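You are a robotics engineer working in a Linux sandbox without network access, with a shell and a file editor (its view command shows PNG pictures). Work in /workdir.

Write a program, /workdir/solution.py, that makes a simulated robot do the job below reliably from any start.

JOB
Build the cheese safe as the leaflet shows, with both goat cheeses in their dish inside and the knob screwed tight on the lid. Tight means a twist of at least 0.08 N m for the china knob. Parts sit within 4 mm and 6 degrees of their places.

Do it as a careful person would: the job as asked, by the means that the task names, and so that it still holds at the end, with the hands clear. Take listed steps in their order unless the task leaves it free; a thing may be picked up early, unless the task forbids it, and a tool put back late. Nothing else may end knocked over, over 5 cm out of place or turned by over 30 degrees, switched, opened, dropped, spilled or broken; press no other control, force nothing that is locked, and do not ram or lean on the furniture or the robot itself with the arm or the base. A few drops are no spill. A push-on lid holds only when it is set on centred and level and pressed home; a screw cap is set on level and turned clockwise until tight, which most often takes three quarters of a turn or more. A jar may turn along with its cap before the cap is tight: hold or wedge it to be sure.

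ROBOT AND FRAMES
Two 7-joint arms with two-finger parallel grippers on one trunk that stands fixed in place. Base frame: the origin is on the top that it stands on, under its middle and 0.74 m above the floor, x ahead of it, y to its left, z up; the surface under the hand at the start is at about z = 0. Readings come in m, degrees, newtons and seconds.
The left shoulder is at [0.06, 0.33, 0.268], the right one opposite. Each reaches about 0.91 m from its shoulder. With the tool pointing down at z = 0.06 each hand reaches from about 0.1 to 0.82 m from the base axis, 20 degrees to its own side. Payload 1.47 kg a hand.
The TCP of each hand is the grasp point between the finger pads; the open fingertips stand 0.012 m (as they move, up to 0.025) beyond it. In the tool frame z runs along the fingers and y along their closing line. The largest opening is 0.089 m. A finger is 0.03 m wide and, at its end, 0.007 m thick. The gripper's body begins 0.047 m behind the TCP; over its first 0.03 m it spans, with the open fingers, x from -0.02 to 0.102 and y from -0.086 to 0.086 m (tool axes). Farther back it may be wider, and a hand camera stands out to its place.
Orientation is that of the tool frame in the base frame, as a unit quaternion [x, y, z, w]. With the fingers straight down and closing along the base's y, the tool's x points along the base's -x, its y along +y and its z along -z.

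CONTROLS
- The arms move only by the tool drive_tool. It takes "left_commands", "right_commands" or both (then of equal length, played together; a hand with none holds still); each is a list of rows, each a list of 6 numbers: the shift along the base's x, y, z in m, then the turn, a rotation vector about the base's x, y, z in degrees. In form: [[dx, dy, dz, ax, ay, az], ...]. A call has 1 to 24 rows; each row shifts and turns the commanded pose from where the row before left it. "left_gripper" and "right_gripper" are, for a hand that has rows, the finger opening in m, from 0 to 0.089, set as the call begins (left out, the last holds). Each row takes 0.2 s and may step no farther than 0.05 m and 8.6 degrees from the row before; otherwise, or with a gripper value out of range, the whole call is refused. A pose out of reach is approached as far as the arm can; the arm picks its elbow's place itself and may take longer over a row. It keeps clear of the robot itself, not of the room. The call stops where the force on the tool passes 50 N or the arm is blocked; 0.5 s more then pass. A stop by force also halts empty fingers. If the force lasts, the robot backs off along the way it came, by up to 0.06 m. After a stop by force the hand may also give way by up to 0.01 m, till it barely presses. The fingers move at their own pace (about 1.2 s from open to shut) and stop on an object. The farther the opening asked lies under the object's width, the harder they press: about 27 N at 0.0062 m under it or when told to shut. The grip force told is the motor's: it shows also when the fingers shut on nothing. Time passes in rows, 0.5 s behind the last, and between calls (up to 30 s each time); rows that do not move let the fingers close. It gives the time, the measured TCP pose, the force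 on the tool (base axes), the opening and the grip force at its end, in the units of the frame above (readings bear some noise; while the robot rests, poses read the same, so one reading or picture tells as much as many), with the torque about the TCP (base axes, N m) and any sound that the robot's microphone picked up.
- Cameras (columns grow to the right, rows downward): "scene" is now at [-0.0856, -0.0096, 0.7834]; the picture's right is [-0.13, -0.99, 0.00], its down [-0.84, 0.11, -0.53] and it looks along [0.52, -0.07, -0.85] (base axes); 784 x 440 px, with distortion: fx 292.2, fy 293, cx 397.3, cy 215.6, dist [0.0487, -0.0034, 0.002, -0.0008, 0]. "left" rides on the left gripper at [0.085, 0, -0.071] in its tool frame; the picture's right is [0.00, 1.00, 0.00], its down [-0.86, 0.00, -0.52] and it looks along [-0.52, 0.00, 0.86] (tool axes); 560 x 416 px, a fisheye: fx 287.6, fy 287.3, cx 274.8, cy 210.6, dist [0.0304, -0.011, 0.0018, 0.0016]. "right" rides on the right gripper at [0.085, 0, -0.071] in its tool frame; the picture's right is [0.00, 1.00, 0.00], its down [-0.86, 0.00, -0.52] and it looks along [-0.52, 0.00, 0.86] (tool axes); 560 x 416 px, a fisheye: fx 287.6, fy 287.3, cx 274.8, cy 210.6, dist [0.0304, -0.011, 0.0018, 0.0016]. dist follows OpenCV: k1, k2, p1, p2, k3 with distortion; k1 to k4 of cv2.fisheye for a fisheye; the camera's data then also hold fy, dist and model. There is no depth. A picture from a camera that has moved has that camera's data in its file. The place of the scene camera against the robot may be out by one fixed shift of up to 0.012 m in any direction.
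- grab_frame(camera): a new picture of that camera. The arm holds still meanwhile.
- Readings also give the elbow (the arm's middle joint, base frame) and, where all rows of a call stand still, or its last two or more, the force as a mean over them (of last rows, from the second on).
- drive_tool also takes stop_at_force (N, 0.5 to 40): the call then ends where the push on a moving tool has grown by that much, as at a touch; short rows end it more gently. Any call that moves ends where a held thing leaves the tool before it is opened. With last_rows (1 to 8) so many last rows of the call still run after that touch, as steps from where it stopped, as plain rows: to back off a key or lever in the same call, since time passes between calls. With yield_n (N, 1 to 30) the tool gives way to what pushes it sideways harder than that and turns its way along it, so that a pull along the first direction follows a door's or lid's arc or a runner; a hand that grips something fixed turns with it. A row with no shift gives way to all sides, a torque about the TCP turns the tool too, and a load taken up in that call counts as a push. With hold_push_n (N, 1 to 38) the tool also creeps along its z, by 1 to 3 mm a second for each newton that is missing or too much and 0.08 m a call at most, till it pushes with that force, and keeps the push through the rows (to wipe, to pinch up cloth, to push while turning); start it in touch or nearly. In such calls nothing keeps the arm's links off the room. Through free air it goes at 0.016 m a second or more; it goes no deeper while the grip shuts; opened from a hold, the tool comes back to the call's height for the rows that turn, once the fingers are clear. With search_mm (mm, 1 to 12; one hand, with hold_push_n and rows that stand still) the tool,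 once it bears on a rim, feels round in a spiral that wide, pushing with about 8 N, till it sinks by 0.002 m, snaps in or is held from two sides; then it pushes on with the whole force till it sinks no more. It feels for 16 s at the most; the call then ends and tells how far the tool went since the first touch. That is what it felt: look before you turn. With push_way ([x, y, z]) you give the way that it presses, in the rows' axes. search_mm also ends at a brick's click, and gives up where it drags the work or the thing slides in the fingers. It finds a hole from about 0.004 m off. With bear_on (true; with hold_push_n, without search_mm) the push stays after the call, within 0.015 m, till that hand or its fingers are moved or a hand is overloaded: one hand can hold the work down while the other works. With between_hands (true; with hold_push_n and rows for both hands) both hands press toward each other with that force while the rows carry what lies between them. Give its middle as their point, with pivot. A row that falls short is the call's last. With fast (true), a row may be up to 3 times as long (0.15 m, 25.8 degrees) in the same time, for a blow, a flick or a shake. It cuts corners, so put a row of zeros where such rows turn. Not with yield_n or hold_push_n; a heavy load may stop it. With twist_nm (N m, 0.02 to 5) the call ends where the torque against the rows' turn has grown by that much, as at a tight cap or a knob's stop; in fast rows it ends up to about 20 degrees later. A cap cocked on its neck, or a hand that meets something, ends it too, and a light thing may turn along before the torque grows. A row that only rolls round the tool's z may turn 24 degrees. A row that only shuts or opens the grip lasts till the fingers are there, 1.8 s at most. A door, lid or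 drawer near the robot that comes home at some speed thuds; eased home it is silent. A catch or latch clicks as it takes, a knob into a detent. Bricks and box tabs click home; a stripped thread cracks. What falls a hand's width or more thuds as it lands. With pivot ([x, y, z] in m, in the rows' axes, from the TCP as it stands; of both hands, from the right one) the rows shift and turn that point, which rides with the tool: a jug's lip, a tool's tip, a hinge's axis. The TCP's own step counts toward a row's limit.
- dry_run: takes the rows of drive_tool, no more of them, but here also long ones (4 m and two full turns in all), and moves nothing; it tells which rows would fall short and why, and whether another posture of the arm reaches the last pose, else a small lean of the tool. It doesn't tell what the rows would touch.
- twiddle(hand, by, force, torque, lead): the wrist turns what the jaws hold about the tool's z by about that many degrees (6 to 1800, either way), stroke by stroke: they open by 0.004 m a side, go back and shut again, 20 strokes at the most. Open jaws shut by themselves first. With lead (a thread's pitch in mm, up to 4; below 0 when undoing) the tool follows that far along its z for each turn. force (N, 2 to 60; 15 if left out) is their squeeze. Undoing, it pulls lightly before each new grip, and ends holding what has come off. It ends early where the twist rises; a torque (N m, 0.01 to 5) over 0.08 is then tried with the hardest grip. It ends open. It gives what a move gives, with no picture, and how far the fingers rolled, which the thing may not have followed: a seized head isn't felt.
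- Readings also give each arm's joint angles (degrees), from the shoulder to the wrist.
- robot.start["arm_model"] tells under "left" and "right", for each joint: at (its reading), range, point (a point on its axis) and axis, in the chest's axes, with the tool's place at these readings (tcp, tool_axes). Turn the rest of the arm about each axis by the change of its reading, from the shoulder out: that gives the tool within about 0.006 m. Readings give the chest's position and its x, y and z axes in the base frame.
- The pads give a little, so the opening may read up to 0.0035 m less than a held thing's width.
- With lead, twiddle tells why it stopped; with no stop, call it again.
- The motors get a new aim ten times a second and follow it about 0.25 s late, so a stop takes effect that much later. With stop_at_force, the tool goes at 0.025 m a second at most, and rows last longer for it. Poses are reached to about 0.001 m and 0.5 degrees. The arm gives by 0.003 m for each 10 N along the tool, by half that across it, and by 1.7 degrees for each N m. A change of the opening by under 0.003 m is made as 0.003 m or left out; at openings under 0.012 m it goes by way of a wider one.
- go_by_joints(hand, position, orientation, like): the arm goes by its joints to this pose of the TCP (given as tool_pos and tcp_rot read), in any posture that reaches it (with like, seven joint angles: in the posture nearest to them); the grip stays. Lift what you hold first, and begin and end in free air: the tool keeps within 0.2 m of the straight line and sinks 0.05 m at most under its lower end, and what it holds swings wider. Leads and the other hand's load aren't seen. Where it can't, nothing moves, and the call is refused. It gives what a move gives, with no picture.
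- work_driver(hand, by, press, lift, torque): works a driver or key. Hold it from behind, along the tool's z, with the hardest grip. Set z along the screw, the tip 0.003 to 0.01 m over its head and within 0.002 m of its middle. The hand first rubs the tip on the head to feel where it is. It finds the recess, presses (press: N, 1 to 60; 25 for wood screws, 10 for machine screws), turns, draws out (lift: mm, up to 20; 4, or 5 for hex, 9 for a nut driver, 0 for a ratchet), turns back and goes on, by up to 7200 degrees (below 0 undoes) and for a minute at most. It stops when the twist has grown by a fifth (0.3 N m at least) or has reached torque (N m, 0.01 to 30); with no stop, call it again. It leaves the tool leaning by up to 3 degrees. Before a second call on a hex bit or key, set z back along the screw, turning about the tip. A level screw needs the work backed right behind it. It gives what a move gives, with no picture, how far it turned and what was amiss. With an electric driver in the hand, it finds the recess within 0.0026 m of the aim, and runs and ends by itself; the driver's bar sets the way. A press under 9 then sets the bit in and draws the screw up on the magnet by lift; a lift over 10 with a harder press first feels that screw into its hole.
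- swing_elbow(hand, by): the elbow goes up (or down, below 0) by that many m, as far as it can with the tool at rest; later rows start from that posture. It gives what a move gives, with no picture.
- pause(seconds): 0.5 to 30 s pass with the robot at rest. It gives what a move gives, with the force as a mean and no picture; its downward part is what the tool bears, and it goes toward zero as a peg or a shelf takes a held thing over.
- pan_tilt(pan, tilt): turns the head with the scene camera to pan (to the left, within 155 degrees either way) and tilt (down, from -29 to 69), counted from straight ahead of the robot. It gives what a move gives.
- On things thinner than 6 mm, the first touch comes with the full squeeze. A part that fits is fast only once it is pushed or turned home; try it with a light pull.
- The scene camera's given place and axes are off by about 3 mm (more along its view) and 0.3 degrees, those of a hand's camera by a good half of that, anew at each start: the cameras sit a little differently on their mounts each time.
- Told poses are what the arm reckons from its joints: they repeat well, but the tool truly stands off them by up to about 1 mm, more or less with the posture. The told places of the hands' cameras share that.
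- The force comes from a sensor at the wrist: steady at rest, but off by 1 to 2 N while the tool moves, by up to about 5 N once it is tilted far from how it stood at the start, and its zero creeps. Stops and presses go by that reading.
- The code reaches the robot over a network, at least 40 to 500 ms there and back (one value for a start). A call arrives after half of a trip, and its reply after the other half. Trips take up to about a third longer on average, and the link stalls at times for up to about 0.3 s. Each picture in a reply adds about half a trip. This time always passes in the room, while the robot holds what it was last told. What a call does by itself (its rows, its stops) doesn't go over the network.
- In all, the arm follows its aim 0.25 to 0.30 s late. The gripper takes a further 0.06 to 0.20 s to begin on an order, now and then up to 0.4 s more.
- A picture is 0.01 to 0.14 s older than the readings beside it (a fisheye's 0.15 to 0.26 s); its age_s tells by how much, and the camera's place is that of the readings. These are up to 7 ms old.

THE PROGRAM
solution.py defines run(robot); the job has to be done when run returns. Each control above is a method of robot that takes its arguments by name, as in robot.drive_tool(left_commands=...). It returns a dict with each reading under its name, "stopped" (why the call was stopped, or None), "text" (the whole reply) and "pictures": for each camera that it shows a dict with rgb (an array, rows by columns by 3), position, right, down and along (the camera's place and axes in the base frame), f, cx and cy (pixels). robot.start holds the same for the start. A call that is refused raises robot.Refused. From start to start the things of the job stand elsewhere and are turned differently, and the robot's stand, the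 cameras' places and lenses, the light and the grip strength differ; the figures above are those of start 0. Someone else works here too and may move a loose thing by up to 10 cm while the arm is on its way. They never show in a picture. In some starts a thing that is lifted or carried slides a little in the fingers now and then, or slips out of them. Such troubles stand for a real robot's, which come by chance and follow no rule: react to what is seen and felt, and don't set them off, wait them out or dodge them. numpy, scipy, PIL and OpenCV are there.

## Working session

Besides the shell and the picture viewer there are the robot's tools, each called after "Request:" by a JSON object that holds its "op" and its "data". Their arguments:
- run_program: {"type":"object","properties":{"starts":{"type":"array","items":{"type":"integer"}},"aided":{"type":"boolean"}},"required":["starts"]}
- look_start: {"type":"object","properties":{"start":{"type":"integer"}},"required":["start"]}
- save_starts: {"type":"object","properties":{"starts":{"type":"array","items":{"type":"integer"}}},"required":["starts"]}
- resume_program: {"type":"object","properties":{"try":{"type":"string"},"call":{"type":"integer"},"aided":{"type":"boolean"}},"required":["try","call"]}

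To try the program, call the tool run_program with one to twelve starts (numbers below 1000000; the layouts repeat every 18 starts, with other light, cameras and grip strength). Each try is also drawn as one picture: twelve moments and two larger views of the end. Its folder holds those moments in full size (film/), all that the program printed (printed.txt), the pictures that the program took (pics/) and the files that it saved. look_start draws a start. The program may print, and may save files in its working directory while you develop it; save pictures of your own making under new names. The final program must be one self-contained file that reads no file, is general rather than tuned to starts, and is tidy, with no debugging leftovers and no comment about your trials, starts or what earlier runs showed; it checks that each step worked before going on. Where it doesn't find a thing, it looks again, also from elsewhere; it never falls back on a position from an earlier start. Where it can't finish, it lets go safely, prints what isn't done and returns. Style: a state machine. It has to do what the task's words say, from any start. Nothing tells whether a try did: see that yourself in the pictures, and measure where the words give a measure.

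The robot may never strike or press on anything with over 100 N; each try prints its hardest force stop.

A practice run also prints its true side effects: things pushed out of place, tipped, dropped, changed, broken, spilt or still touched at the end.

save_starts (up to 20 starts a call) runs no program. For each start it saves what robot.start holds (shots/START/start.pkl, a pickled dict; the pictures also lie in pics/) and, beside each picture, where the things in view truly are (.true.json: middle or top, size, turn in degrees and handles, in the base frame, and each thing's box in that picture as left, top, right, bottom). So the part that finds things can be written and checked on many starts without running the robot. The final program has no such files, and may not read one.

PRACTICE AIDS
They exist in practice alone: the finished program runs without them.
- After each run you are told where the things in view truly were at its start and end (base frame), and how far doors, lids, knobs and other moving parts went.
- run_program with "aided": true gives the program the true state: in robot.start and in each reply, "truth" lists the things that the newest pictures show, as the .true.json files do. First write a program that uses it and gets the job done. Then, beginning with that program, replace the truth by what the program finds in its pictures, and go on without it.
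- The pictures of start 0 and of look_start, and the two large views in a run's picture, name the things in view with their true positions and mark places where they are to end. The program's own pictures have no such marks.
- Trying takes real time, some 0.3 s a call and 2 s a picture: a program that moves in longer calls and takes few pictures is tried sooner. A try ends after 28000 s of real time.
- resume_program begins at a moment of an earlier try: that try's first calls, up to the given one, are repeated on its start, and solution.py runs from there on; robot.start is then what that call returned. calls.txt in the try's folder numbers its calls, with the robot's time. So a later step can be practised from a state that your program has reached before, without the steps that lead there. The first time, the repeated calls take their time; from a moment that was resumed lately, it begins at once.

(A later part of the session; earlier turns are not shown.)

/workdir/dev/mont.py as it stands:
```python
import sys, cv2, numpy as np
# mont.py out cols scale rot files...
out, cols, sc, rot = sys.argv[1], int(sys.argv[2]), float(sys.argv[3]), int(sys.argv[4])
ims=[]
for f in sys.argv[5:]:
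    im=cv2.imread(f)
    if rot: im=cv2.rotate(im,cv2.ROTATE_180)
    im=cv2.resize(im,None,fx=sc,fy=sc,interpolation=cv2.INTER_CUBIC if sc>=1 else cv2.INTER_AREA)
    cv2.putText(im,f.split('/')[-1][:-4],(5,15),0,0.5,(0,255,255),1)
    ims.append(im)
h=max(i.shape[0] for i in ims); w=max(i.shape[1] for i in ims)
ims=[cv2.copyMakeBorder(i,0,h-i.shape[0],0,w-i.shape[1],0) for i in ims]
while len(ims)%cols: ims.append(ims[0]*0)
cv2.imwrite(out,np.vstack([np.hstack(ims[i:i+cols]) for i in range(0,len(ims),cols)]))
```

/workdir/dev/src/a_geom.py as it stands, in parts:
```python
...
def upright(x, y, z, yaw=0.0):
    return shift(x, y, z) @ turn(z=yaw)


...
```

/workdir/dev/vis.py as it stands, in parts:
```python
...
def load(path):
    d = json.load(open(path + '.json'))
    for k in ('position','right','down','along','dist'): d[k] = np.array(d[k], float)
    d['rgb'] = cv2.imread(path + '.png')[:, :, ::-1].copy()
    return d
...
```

Request:
{"op": "run_program", "data": {"starts": [2], "aided": true}}

```text
start 2: the program ran to its end; ended at 294 s after 206 calls; force stops 0; side effects: cs long1 is still touched; picture: runs/008_start2/film.png
truly, at the start (base frame, m): cheese safe base middle [0.391, 0.002, 0.013], turned 0.0 degrees; grooved post middle [0.275, 0.39, 0.068], turned -90.0 degrees; grooved post middle [0.275, 0.33, 0.068], turned 0.0 degrees; grooved post middle [0.275, 0.27, 0.068], turned -90.0 degrees; grooved post middle [0.275, 0.21, 0.068], turned 0.0 degrees; long gauze panel middle [0.505, 0.355, 0.057], turned -90.0 degrees; long gauze panel middle [0.405, 0.355, 0.057], turned -90.0 degrees; short gauze panel middle [0.455, 0.225, 0.057], turned -90.0 degrees; short gauze panel middle [0.35, 0.225, 0.057],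 turned -90.0 degrees; blue stoneware dish middle [0.332, -0.198, 0.018], turned -90.0 degrees; goat cheese middle [0.346, -0.303, 0.027], turned 127.0 degrees; goat cheese middle [0.242, -0.38, 0.027], turned 88.0 degrees; cheese safe lid middle [0.468, -0.26, 0.036], turned -90.0 degrees; china knob middle [0.133, -0.191, 0.016], turned 114.0 degrees; panel board middle [0.39, 0.3, 0.015], turned -90.0 degrees; small red t-shirt middle [0.661, 0.029, 0.032], its own corners (two of the hem, then the upper outer ends) [[0.576, 0.014, 0.002], [0.653, 0.033, 0.001], [0.709, -0.069, 0.001], [0.604, 0.103, 0.001]], the middle of its top edge [0.751, 0.001, 0.002], 21% lying open
truly, at the end (base frame, m): cheese safe base middle [0.391, 0.002, 0.013], turned 0.0 degrees; grooved post middle [0.466, 0.057, 0.064], turned -180.0 degrees; grooved post middle [0.466, -0.053, 0.064], turned 90.0 degrees; grooved post middle [0.301, 0.137, 0.058], turned -90.0 degrees; grooved post middle [0.316, -0.053, 0.064], turned 0.0 degrees; long gauze panel middle [0.505, 0.355, 0.057], turned -90.0 degrees; long gauze panel middle [0.391, -0.05, 0.168], turned -180.0 degrees; short gauze panel middle [0.455, 0.225, 0.057], turned -90.0 degrees; short gauze panel middle [0.35, 0.225, 0.057], turned -90.0 degrees; blue stoneware dish middle [0.332, -0.198, 0.018], turned -90.0 degrees; goat cheese middle [0.346, -0.303, 0.027], turned 127.0 degrees; goat cheese middle [0.242, -0.38, 0.027], turned 88.0 degrees; cheese safe lid middle [0.468, -0.26, 0.036], turned -90.0 degrees; china knob middle [0.133, -0.191, 0.016], turned 114.0 degrees; lid board middle [0.39, -0.26, 0.011], turned -90.0 degrees; cheese safe leaflet middle [0.674, -0.316, 0.133], turned -87.0 degrees
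0.29 0.3  0.5 ] q 0.14 n 92
base x [-0.03 -0.39  0.54  0.22 -0.13 -0.14] sd [0.12 0.08 0.23 0.15 0.14 0.08] q 0.94 n 353
held-goal [ 0.65  2.89 11.41] [-0.25  0.15  0.23]
held x [ 0.58 -0.32 -0.59  0.03 -0.01 -0.01] sd [0.74 0.2  1.65 0.29 0.3  0.49] q 0.30 n 96
base x [ 0.07 -0.25  0.03  0.17 -0.13  0.01] sd [0.1  0.08 0.21 0.14 0.13 0.08] q 0.94 n 347
held-goal [-0.72 -1.    2.17] [ 0.01  0.18 -0.24]
held x [ 1.41 -1.61 -0.83  0.02 -0.01 -0.02] sd [0.7  0.18 1.59 0.29 0.3  0.49] q 0.32 n 100
base x [-0.05  0.06  0.02  0.17 -0.05  0.06] sd [0.11 0.08 0.2  0.14 0.13 0.08] q 0.96 n 344
held-goal [-0.46 -0.99  2.47] [-0.2  -0.29  0.12]
held x [ 0.45  0.76 -0.9   0.03 -0.01 -0.02] sd [0.7  0.18 1.59 0.28 0.3  0.49] q 0.35 n 102
base x [-0.17 -0.05 -0.33  0.06 -0.07  0.02] sd [0.1  0.08 0.21 0.14 0.14 0.08] q 0.95 n 342
held-goal [-0.41 -0.36  1.79] [-0.24  0.28  0.08]
down end p [317.5  57.8 100.6] F [-0.17  0.13 -0.04] M [-0.02 -0.02  0.  ] w 0.0 20.7 t 217.8 []
held x [-1.06 -1.91 -2.33  0.08  0.07 -0.09] sd [0.17 0.36 0.45 0.25 0.15 0.48] q 0.76 n 127
base x [-0.47  0.29  0.16 -0.18  0.16 -0.13] sd [0.1  0.08 0.22 0.16 0.14 0.09] q 0.91 n 305
held-goal [1.93 2.12 8.89] [-0.09 -0.41  0.06]
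held x [-0.09  1.89  0.84  0.24  0.02 -0.03] sd [0.2  0.35 0.45 0.27 0.16 0.48] q 0.69 n 128
base x [-0.21  0.21 -0.03 -0.03  0.15  0.08] sd [0.1  0.08 0.21 0.14 0.13 0.09] q 0.94 n 296
held-goal [ 0.25 -2.    4.16] [-0.24 -0.08 -0.04]
held x [ 0.02 -2.3  -1.48  0.1   0.08 -0.05] sd [0.18 0.37 0.42 0.24 0.15 0.47] q 0.81 n 127
base x [ 0.12 -0.07 -0.09  0.05 -0.02 -0.06] sd [0.1  0.08 0.21 0.15 0.13 0.09] q 0.90 n 301
held-goal [0.44 3.24 1.44] [ 0.1  -0.2  -0.03]
held x [-0.1  -0.19 -0.24  0.11  0.1  -0.05] sd [0.16 0.38 0.42 0.24 0.15 0.47] q 0.82 n 127
base x [ 0.1   0.16 -0.02 -0.03  0.06  0.02] sd [0.1  0.08 0.2  0.14 0.13 0.09] q 0.95 n 298
held-goal [-1.38 -0.3   3.24] [ 0.04  0.13 -0.06]
down p [465.8  55.  123.7] F [0.9  0.72 0.89] M [ 0.16 -0.18 -0.02] w 0.0199 28.4 t 251.1 []
down p [465.9  55.  108.4] F [-0.21  1.64  2.61] M [ 0.07 -0.07 -0.02] w 0.0199 27.6 t 262.4 []
down p [465.7  55.1 108.3] F [-0.39  2.01  5.34] M [ 0.07 -0.07 -0.02] w 0.0199 27.6 t 263.9 []
down end p [465.7  55.1 108.3] F [-0.39  2.01  5.34] M [ 0.07 -0.07 -0.02] w 0.0199 27.6 t 263.9 []
PANELS
panel p [405.9 356.  101.7] F [-0.87  0.    0.37] M [-0.02  0.04 -0.03] w 0.0055 27.0 t 276.9 []
lifted p [405.7 355.4 241.8] F [-0.59  0.02  0.14] M [-0.04 -0.06 -0.01] w 0.0055 26.7 t 280.4 []
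```

```bash
cd /workdir; D=$(ls -d runs/* | tail -1); cat $D/printed.txt | cut -c1-150 | grep -v '^held x' | head -120; ls $D/pics/*.png | tail -12; tail -3 $D/calls.txt
```

```text
dish x [-0.02  1.84 -2.15 -0.    0.   -0.11] sd [0.15 0.08 0.28 0.1  0.1  0.12] q 0.88 n 264
dish gripped p [ 333.3 -191.4  127.4] F [-0.02 -0.23  0.37] M [ 0.06  0.   -0.01] w 0.0449 0.1 t 9.7 []
lifted p [ 333.2 -191.8  207.7] F [ 0.  -0.1  0. ] M [ 0.03  0.   -0.01] w 0.0449 0.1 t 11.5 []
base x [ 1.52 -0.   -0.34  0.01  0.02  0.21] sd [0.92 1.34 1.8  0.2  0.2  0.47] q 0.86 n 101
held-goal [ -52.98 -165.51  148.55] [ -0.22  -0.49 -84.53]
base x [ 0.32  0.27 -0.41  0.02  0.02  0.03] sd [0.9  1.32 1.78 0.2  0.2  0.47] q 0.88 n 103
held-goal [ -53.69 -164.81  147.76] [ -0.68  -0.86 -84.12]
down end p [ 335.  -159.2  191.9] F [ 0.08 -0.1  -0.03] M [ 0.02  0.   -0.01] w 0.0449 0.1 t 26.9 []
cheese p [ 336.8 -209.6  214.6] F [-0.26  0.19 -0.02] M [ 0.   -0.04 -0.01] w 0.041 0.1 t 34.3 []
lifted p [ 337.  -209.6  294.8] F [-0.3  0.   0.1] M [ 0.   -0.04 -0.01] w 0.041 0.0 t 36.1 []
down end p [411.1  95.5 221.9] F [-0.27 -0.22  0.35] M [ 0.05 -0.03 -0.01] w 0.041 0.1 t 55.1 []
cheese p [ 273.4 -274.4  121.3] F [ 0.07 -0.04 -0.15] M [0.02 0.02 0.  ] w 0.041 0.1 t 64.5 []
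lifted p [ 272.8 -274.3  201.2] F [0.1 0.  0.1] M [ 0.01  0.   -0.01] w 0.041 0.2 t 66.3 []
down end p [397.  108.  127.9] F [ 0.08 -0.09 -0.31] M [ 0.03 -0.01  0.  ] w 0.041 0.2 t 85.5 []
base x [-0.81  1.71 -2.72 -0.15 -0.09 -0.27] sd [0.28 0.2  0.39 0.14 0.17 0.09] q 0.80 n 342
held-goal [ 2.3  -0.87 12.74] [ 0.01 -0.63  0.59]
base x [-0.51  0.08  0.22 -0.07 -0.05 -0.05] sd [0.18 0.17 0.33 0.13 0.18 0.09] q 0.77 n 315
held-goal [0.07 1.23 1.84] [ 0.02  0.06 -0.23]
base x [ 0.05  0.01 -0.06 -0.07 -0.04  0.04] sd [0.19 0.17 0.33 0.13 0.18 0.09] q 0.79 n 314
held-goal [-0.01  0.35  2.75] [-0.07  0.04  0.22]
down p [316.5 -52.7 108.8] F [-0.72  0.15  1.69] M [ 0.05 -0.05  0.  ] w 0.0199 27.7 t 129.8 []
down p [316.7 -53.2 109.3] F [-1.58  1.3   6.58] M [ 0.13 -0.01  0.01] w 0.0199 27.8 t 131.2 []
down end p [316.7 -53.2 109.3] F [-1.58  1.3   6.58] M [ 0.13 -0.01  0.01] w 0.0199 27.8 t 131.2 []
base x [ 0.01  0.48 -1.21 -0.05  0.11  0.18] sd [0.24 0.19 0.35 0.14 0.16 0.09] q 0.84 n 301
held-goal [ 1.37  2.07 10.98] [ 0.16 -0.6  -0.23]
base x [ 0.21 -0.11 -0.18  0.   -0.   -0.05] sd [0.28 0.21 0.4  0.14 0.18 0.1 ] q 0.79 n 263
held-goal [ 0.07 -0.14  2.29] [-0.21 -0.12  0.27]
down p [466.7 -52.1 109. ] F [-0.64  0.29  2.33] M [ 0.03 -0.03  0.  ] w 0.0199 28.0 t 170.5 []
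down p [466.8 -52.3 109. ] F [-1.6   1.03  6.06] M [ 0.13  0.01 -0.01] w 0.0199 27.8 t 171.9 []
down end p [466.8 -52.3 109. ] F [-1.6   1.03  6.06] M [ 0.13  0.01 -0.01] w 0.0199 27.8 t 171.9 []
  stopped: stopped in row 8 (left hand): the held thing left the tool; the commanded pose is now the measured one
base x [-0.03 -0.39  0.54  0.22 -0.13 -0.14] sd [0.12 0.08 0.23 0.15 0.14 0.08] q 0.94 n 353
held-goal [ 0.65  2.89 11.41] [-0.25  0.15  0.23]
base x [ 0.07 -0.25  0.03  0.17 -0.13  0.01] sd [0.1  0.08 0.21 0.14 0.13 0.08] q 0.94 n 347
held-goal [-0.72 -1.    2.17] [ 0.01  0.18 -0.24]
base x [-0.05  0.06  0.02  0.17 -0.05  0.06] sd [0.11 0.08 0.2  0.14 0.13 0.08] q 0.96 n 344
held-goal [-0.46 -0.99  2.47] [-0.2  -0.29  0.12]
base x [-0.17 -0.05 -0.33  0.06 -0.07  0.02] sd [0.1  0.08 0.21 0.14 0.14 0.08] q 0.95 n 342
held-goal [-0.41 -0.36  1.79] [-0.24  0.28  0.08]
down end p [317.5  57.8 100.6] F [-0.17  0.13 -0.04] M [-0.02 -0.02  0.  ] w 0.0 20.7 t 217.8 []
base x [-0.47  0.29  0.16 -0.18  0.16 -0.13] sd [0.1  0.08 0.22 0.16 0.14 0.09] q 0.91 n 305
held-goal [1.93 2.12 8.89] [-0.09 -0.41  0.06]
base x [-0.21  0.21 -0.03 -0.03  0.15  0.08] sd [0.1  0.08 0.21 0.14 0.13 0.09] q 0.94 n 296
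held-goal [ 0.25 -2.    4.16] [-0.24 -0.08 -0.04]
base x [ 0.12 -0.07 -0.09  0.05 -0.02 -0.06] sd [0.1  0.08 0.21 0.15 0.13 0.09] q 0.90 n 301
held-goal [0.44 3.24 1.44] [ 0.1  -0.2  -0.03]
base x [ 0.1   0.16 -0.02 -0.03  0.06  0.02] sd [0.1  0.08 0.2  0.14 0.13 0.09] q 0.95 n 298
held-goal [-1.38 -0.3   3.24] [ 0.04  0.13 -0.06]
down p [465.8  55.  123.7] F [0.9  0.72 0.89] M [ 0.16 -0.18 -0.02] w 0.0199 28.4 t 251.1 []
down p [465.9  55.  108.4] F [-0.21  1.64  2.61] M [ 0.07 -0.07 -0.02] w 0.0199 27.6 t 262.4 []
down p [465.7  55.1 108.3] F [-0.39  2.01  5.34] M [ 0.07 -0.07 -0.02] w 0.0199 27.6 t 263.9 []
down end p [465.7  55.1 108.3] F [-0.39  2.01  5.34] M [ 0.07 -0.07 -0.02] w 0.0199 27.6 t 263.9 []
PANELS
panel p [405.9 356.  101.7] F [-0.87  0.    0.37] M [-0.02  0.04 -0.03] w 0.0055 27.0 t 276.9 []
lifted p [405.7 355.4 241.8] F [-0.59  0.02  0.14] M [-0.04 -0.06 -0.01] w 0.0055 26.7 t 280.4 []
runs/008_start2/pics/187_left.png
runs/008_start2/pics/197_left.png
runs/008_start2/pics/199_left.png
runs/008_start2/pics/201_left.png
runs/008_start2/pics/203_left.png
runs/008_start2/pics/222_left.png
runs/008_start2/pics/226_left.png
runs/008_start2/pics/232_left.png
runs/008_start2/pics/235_left.png
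runs/008_start2/pics/237_left.png
runs/008_start2/pics/240_left.png
runs/008_start2/pics/242_right.png
204 290.8 s grab_frame
205 293.5 s drive_tool
206 293.6 s grab_frame
```

```bash
cd /workdir; P=runs/008_start2/pics; python3 dev/mont.py tmp/a.png 3 1.1 1 $P/199_left.png $P/201_left.png $P/226_left.png $P/232_left.png $P/235_left.png $P/240_left.png; sed -n '130,145p' runs/008_start2/calls.txt
```

```text
130 189.6 s drive_tool
131 191.8 s drive_tool
132 191.9 s grab_frame
133 193.8 s drive_tool
134 193.9 s grab_frame
135 195.7 s drive_tool
136 195.8 s grab_frame
137 197.8 s drive_tool
138 197.8 s grab_frame
139 199.3 s drive_tool
140 200.8 s drive_tool
141 202.2 s drive_tool
142 203.6 s drive_tool
143 205.0 s drive_tool
144 206.4 s drive_tool
145 207.8 s drive_tool
```

View /workdir/runs/008_start2/film.png

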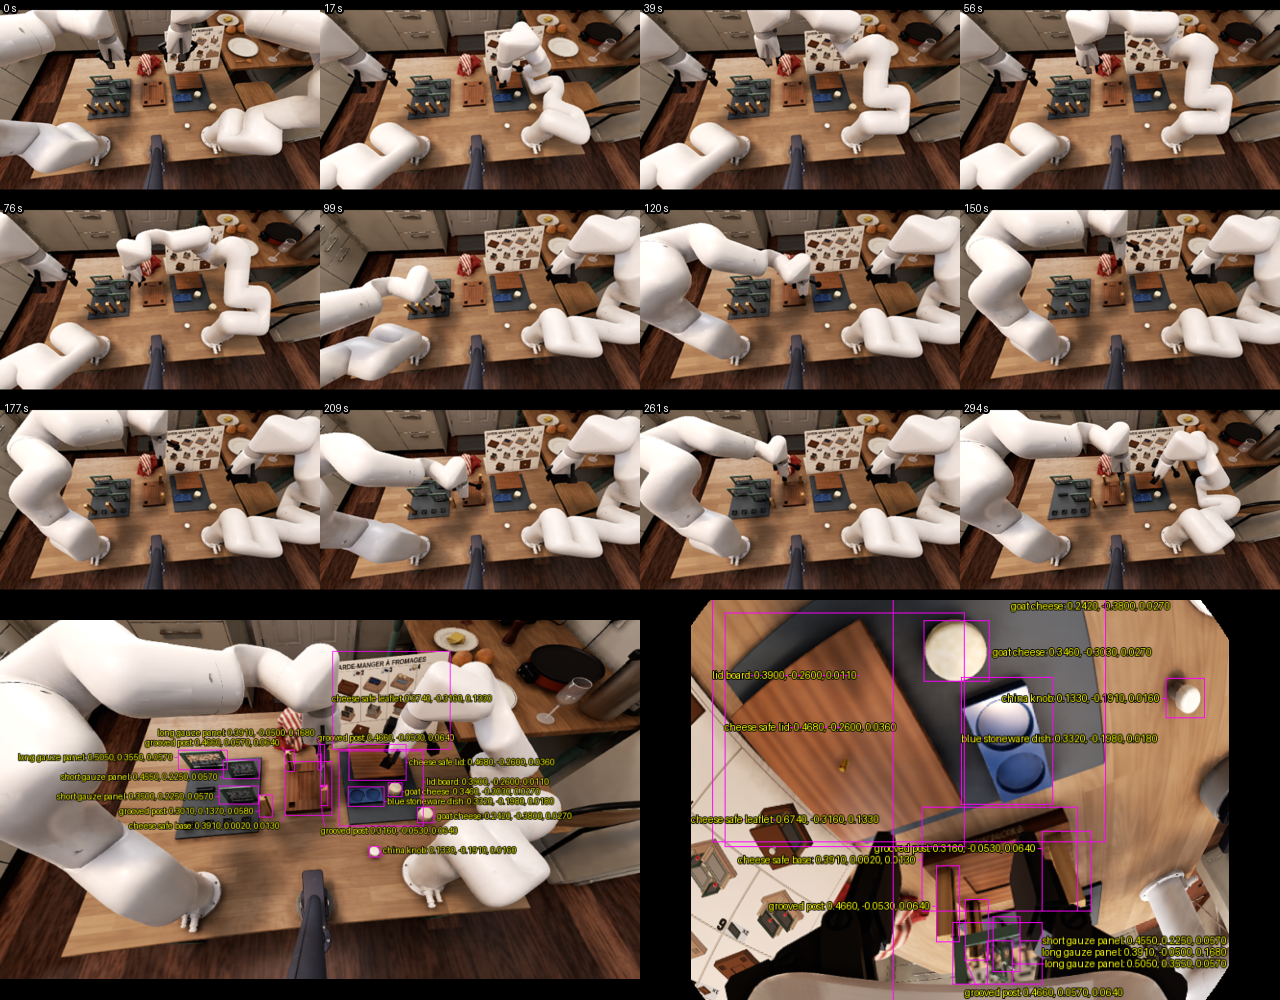

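View /workdir/tmp/a.png

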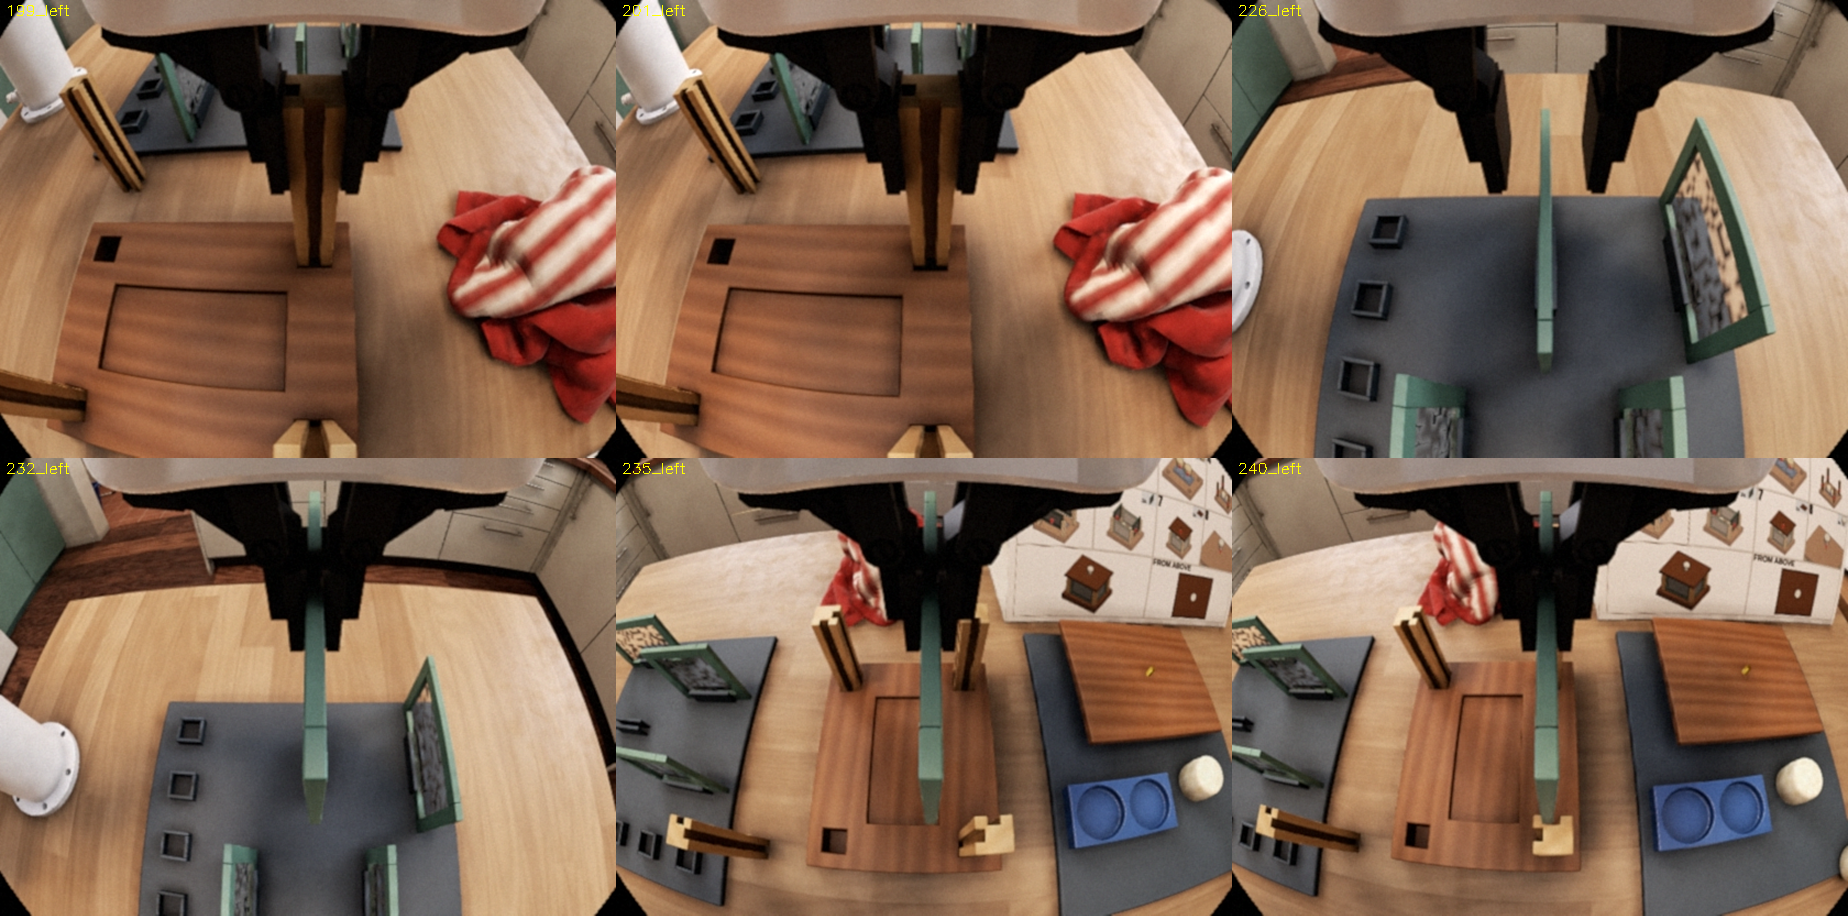

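```bash
cd /workdir
cat > tmp/t.py <<'EOF'
import cv2, numpy as np, json
ims=[]
for n,c in ((4,'left'),(9,'left'),(7,'right'),(12,'left')):
    im=cv2.imread(f'shots/{n}/pics/000_{c}.png').astype(float)
    im=(255*(im/255)**0.5).astype(np.uint8)
    a=im[240:400,60:200]; b=im[240:400,350:490]
    ims.append(cv2.resize(np.hstack([a,b]),None,fx=3.4,fy=3.4,interpolation=cv2.INTER_CUBIC))
cv2.imwrite('tmp/a.png',np.vstack([np.hstack(ims[:2]),np.hstack(ims[2:])]))
import pickle
from scipy.spatial.transform import Rotation as R
for n in range(0,18,3):
    s=pickle.load(open(f'shots/{n}/start.pkl','rb'))
    for h in ('left','right'):
        p=s['pictures'][h]; T=np.array(s['arm_model'][h]['tool_axes']).T
        print(n,h,((p['position']-s[h+'_tool_pos'])@T*1000).round(1),(p['right']@T).round(4),(p['along']@T).round(4),s[h+'_grip_width'])
EOF
python3 tmp/t.py
```

```text
0 left [ 85.7   0.2 -70.3] [0.0012 1.     0.0013] [-5.174e-01 -5.000e-04  8.557e-01] 0.0888
0 right [ 84.6  -0.4 -70.3] [9.e-04 1.e+00 9.e-04] [-5.172e-01 -3.000e-04  8.559e-01] 0.0888
3 left [ 85.5   0.2 -70. ] [-2.0e-04  1.0e+00 -1.1e-03] [-5.162e-01  8.000e-04  8.565e-01] 0.0888
3 right [ 84.5  -0.4 -70.3] [-4.e-04  1.e+00 -8.e-04] [-5.166e-01  4.000e-04  8.563e-01] 0.0888
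6 left [ 84.6   0.6 -70.2] [ 1.e-03  1.e+00 -1.e-04] [-5.171e-01  6.000e-04  8.559e-01] 0.0888
6 right [ 85.5  -0.5 -70.1] [ 7.e-04  1.e+00 -2.e-04] [-5.17e-01  5.00e-04  8.56e-01] 0.0888
9 left [ 84.6   0.1 -70. ] [ 7.e-04  1.e+00 -1.e-04] [-5.165e-01  5.000e-04  8.563e-01] 0.0888
9 right [ 85.8   0.2 -70.7] [6.e-04 1.e+00 1.e-04] [-5.163e-01  3.000e-04  8.564e-01] 0.0888
12 left [ 84.5   0.4 -69.6] [-5.e-04  1.e+00  7.e-04] [-0.5174 -0.0009  0.8557] 0.0888
12 right [ 85.4  -0.9 -70. ] [-6.e-04  1.e+00  6.e-04] [-5.172e-01 -7.000e-04  8.559e-01] 0.0888
15 left [ 85.7   0.7 -69.8] [-1.2e-03  1.0e+00  1.0e-04] [-5.184e-01 -7.000e-04  8.552e-01] 0.0888
15 right [ 84.3  -0.5 -69.8] [-1.1e-03  1.0e+00 -1.0e-04] [-5.183e-01 -6.000e-04  8.552e-01] 0.0888
```

View /workdir/tmp/a.png

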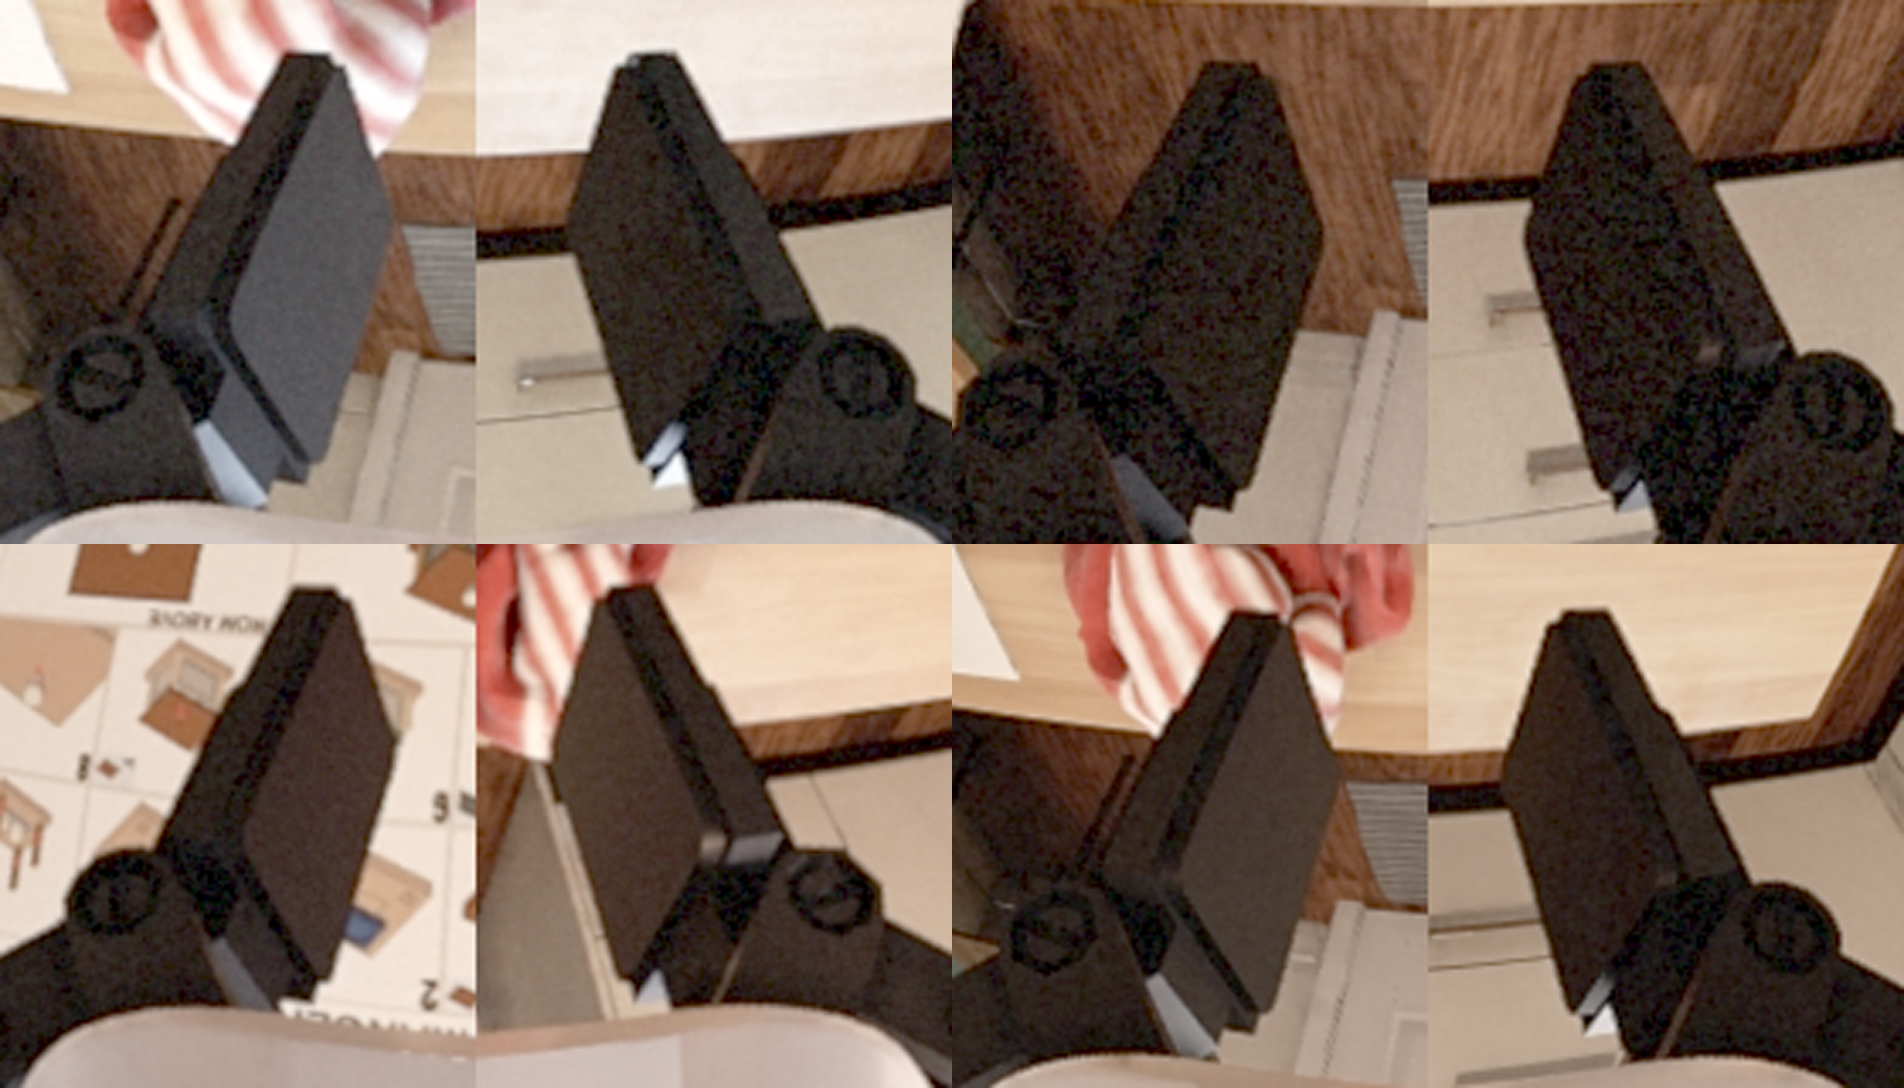

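```bash
cd /workdir && ls -la . dev dev/src tmp runs && wc -l dev/*.py dev/src/*.py tmp/*.py
```

```text
.:
total 52
drwxr-xr-x  8 agent agent  4096 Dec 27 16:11 .
drwxr-xr-x 22 root  root   4096 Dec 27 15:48 ..
drwxr-xr-x  3 agent agent  4096 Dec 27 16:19 dev
drwxr-xr-x  2 agent agent  4096 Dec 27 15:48 pics
drwxr-xr-x  9 agent agent  4096 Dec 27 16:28 runs
drwxr-xr-x 20 agent agent  4096 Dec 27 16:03 shots
-rw-r--r--  1 agent agent 14771 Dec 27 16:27 solution.py
drwxr-xr-x  3 agent agent  4096 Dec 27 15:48 start0
drwxr-xr-x  2 agent agent  4096 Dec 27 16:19 tmp

dev:
total 28
drwxr-xr-x 3 agent agent 4096 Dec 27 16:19 .
drwxr-xr-x 8 agent agent 4096 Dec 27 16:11 ..
-rw-r--r-- 1 agent agent 1973 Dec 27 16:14 kin.py
-rw-r--r-- 1 agent agent 1846 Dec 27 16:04 lib0.py
-rw-r--r-- 1 agent agent  703 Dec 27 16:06 mont.py
drwxr-xr-x 2 agent agent 4096 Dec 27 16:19 src
-rw-r--r-- 1 agent agent 1721 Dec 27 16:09 vis.py

dev/src:
total 12
drwxr-xr-x 2 agent agent 4096 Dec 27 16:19 .
drwxr-xr-x 3 agent agent 4096 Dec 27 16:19 ..
-rw-r--r-- 1 agent agent 1455 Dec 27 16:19 a_geom.py

runs:
total 36
drwxr-xr-x 9 agent agent 4096 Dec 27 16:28 .
drwxr-xr-x 8 agent agent 4096 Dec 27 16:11 ..
drwxr-xr-x 3 agent agent 4096 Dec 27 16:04 002_start1
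drwxr-xr-x 4 agent agent 4096 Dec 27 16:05 003_start1
drwxr-xr-x 4 agent agent 4096 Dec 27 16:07 004_start1
drwxr-xr-x 4 agent agent 4096 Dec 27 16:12 005_start4
drwxr-xr-x 4 agent agent 4096 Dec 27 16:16 006_start2
drwxr-xr-x 4 agent agent 4096 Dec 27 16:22 007_start2
drwxr-xr-x 4 agent agent 4096 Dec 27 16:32 008_start2

tmp:
total 22340
drwxr-xr-x 2 agent agent    4096 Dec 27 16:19 .
drwxr-xr-x 8 agent agent    4096 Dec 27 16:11 ..
-rw-r--r-- 1 agent agent 2597661 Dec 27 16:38 a.png
-rw-r--r-- 1 agent agent 3985778 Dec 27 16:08 b.png
-rw-r--r-- 1 agent agent 3508102 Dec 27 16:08 c.png
-rw-r--r-- 1 agent agent    8748 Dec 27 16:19 core1.py
-rw-r--r-- 1 agent agent 2789133 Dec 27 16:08 d.png
-rw-r--r-- 1 agent agent    4568 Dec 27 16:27 exp.py
-rw-r--r-- 1 agent agent 3335008 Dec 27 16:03 m0.png
-rw-r--r-- 1 agent agent 3342078 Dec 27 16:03 m1.png
-rw-r--r-- 1 agent agent 3272215 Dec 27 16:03 m2.png
-rw-r--r-- 1 agent agent     804 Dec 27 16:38 t.py
   31 dev/kin.py
   36 dev/lib0.py
   14 dev/mont.py
   30 dev/vis.py
   60 dev/src/a_geom.py
  143 tmp/core1.py
   72 tmp/exp.py
   15 tmp/t.py
  401 total
```

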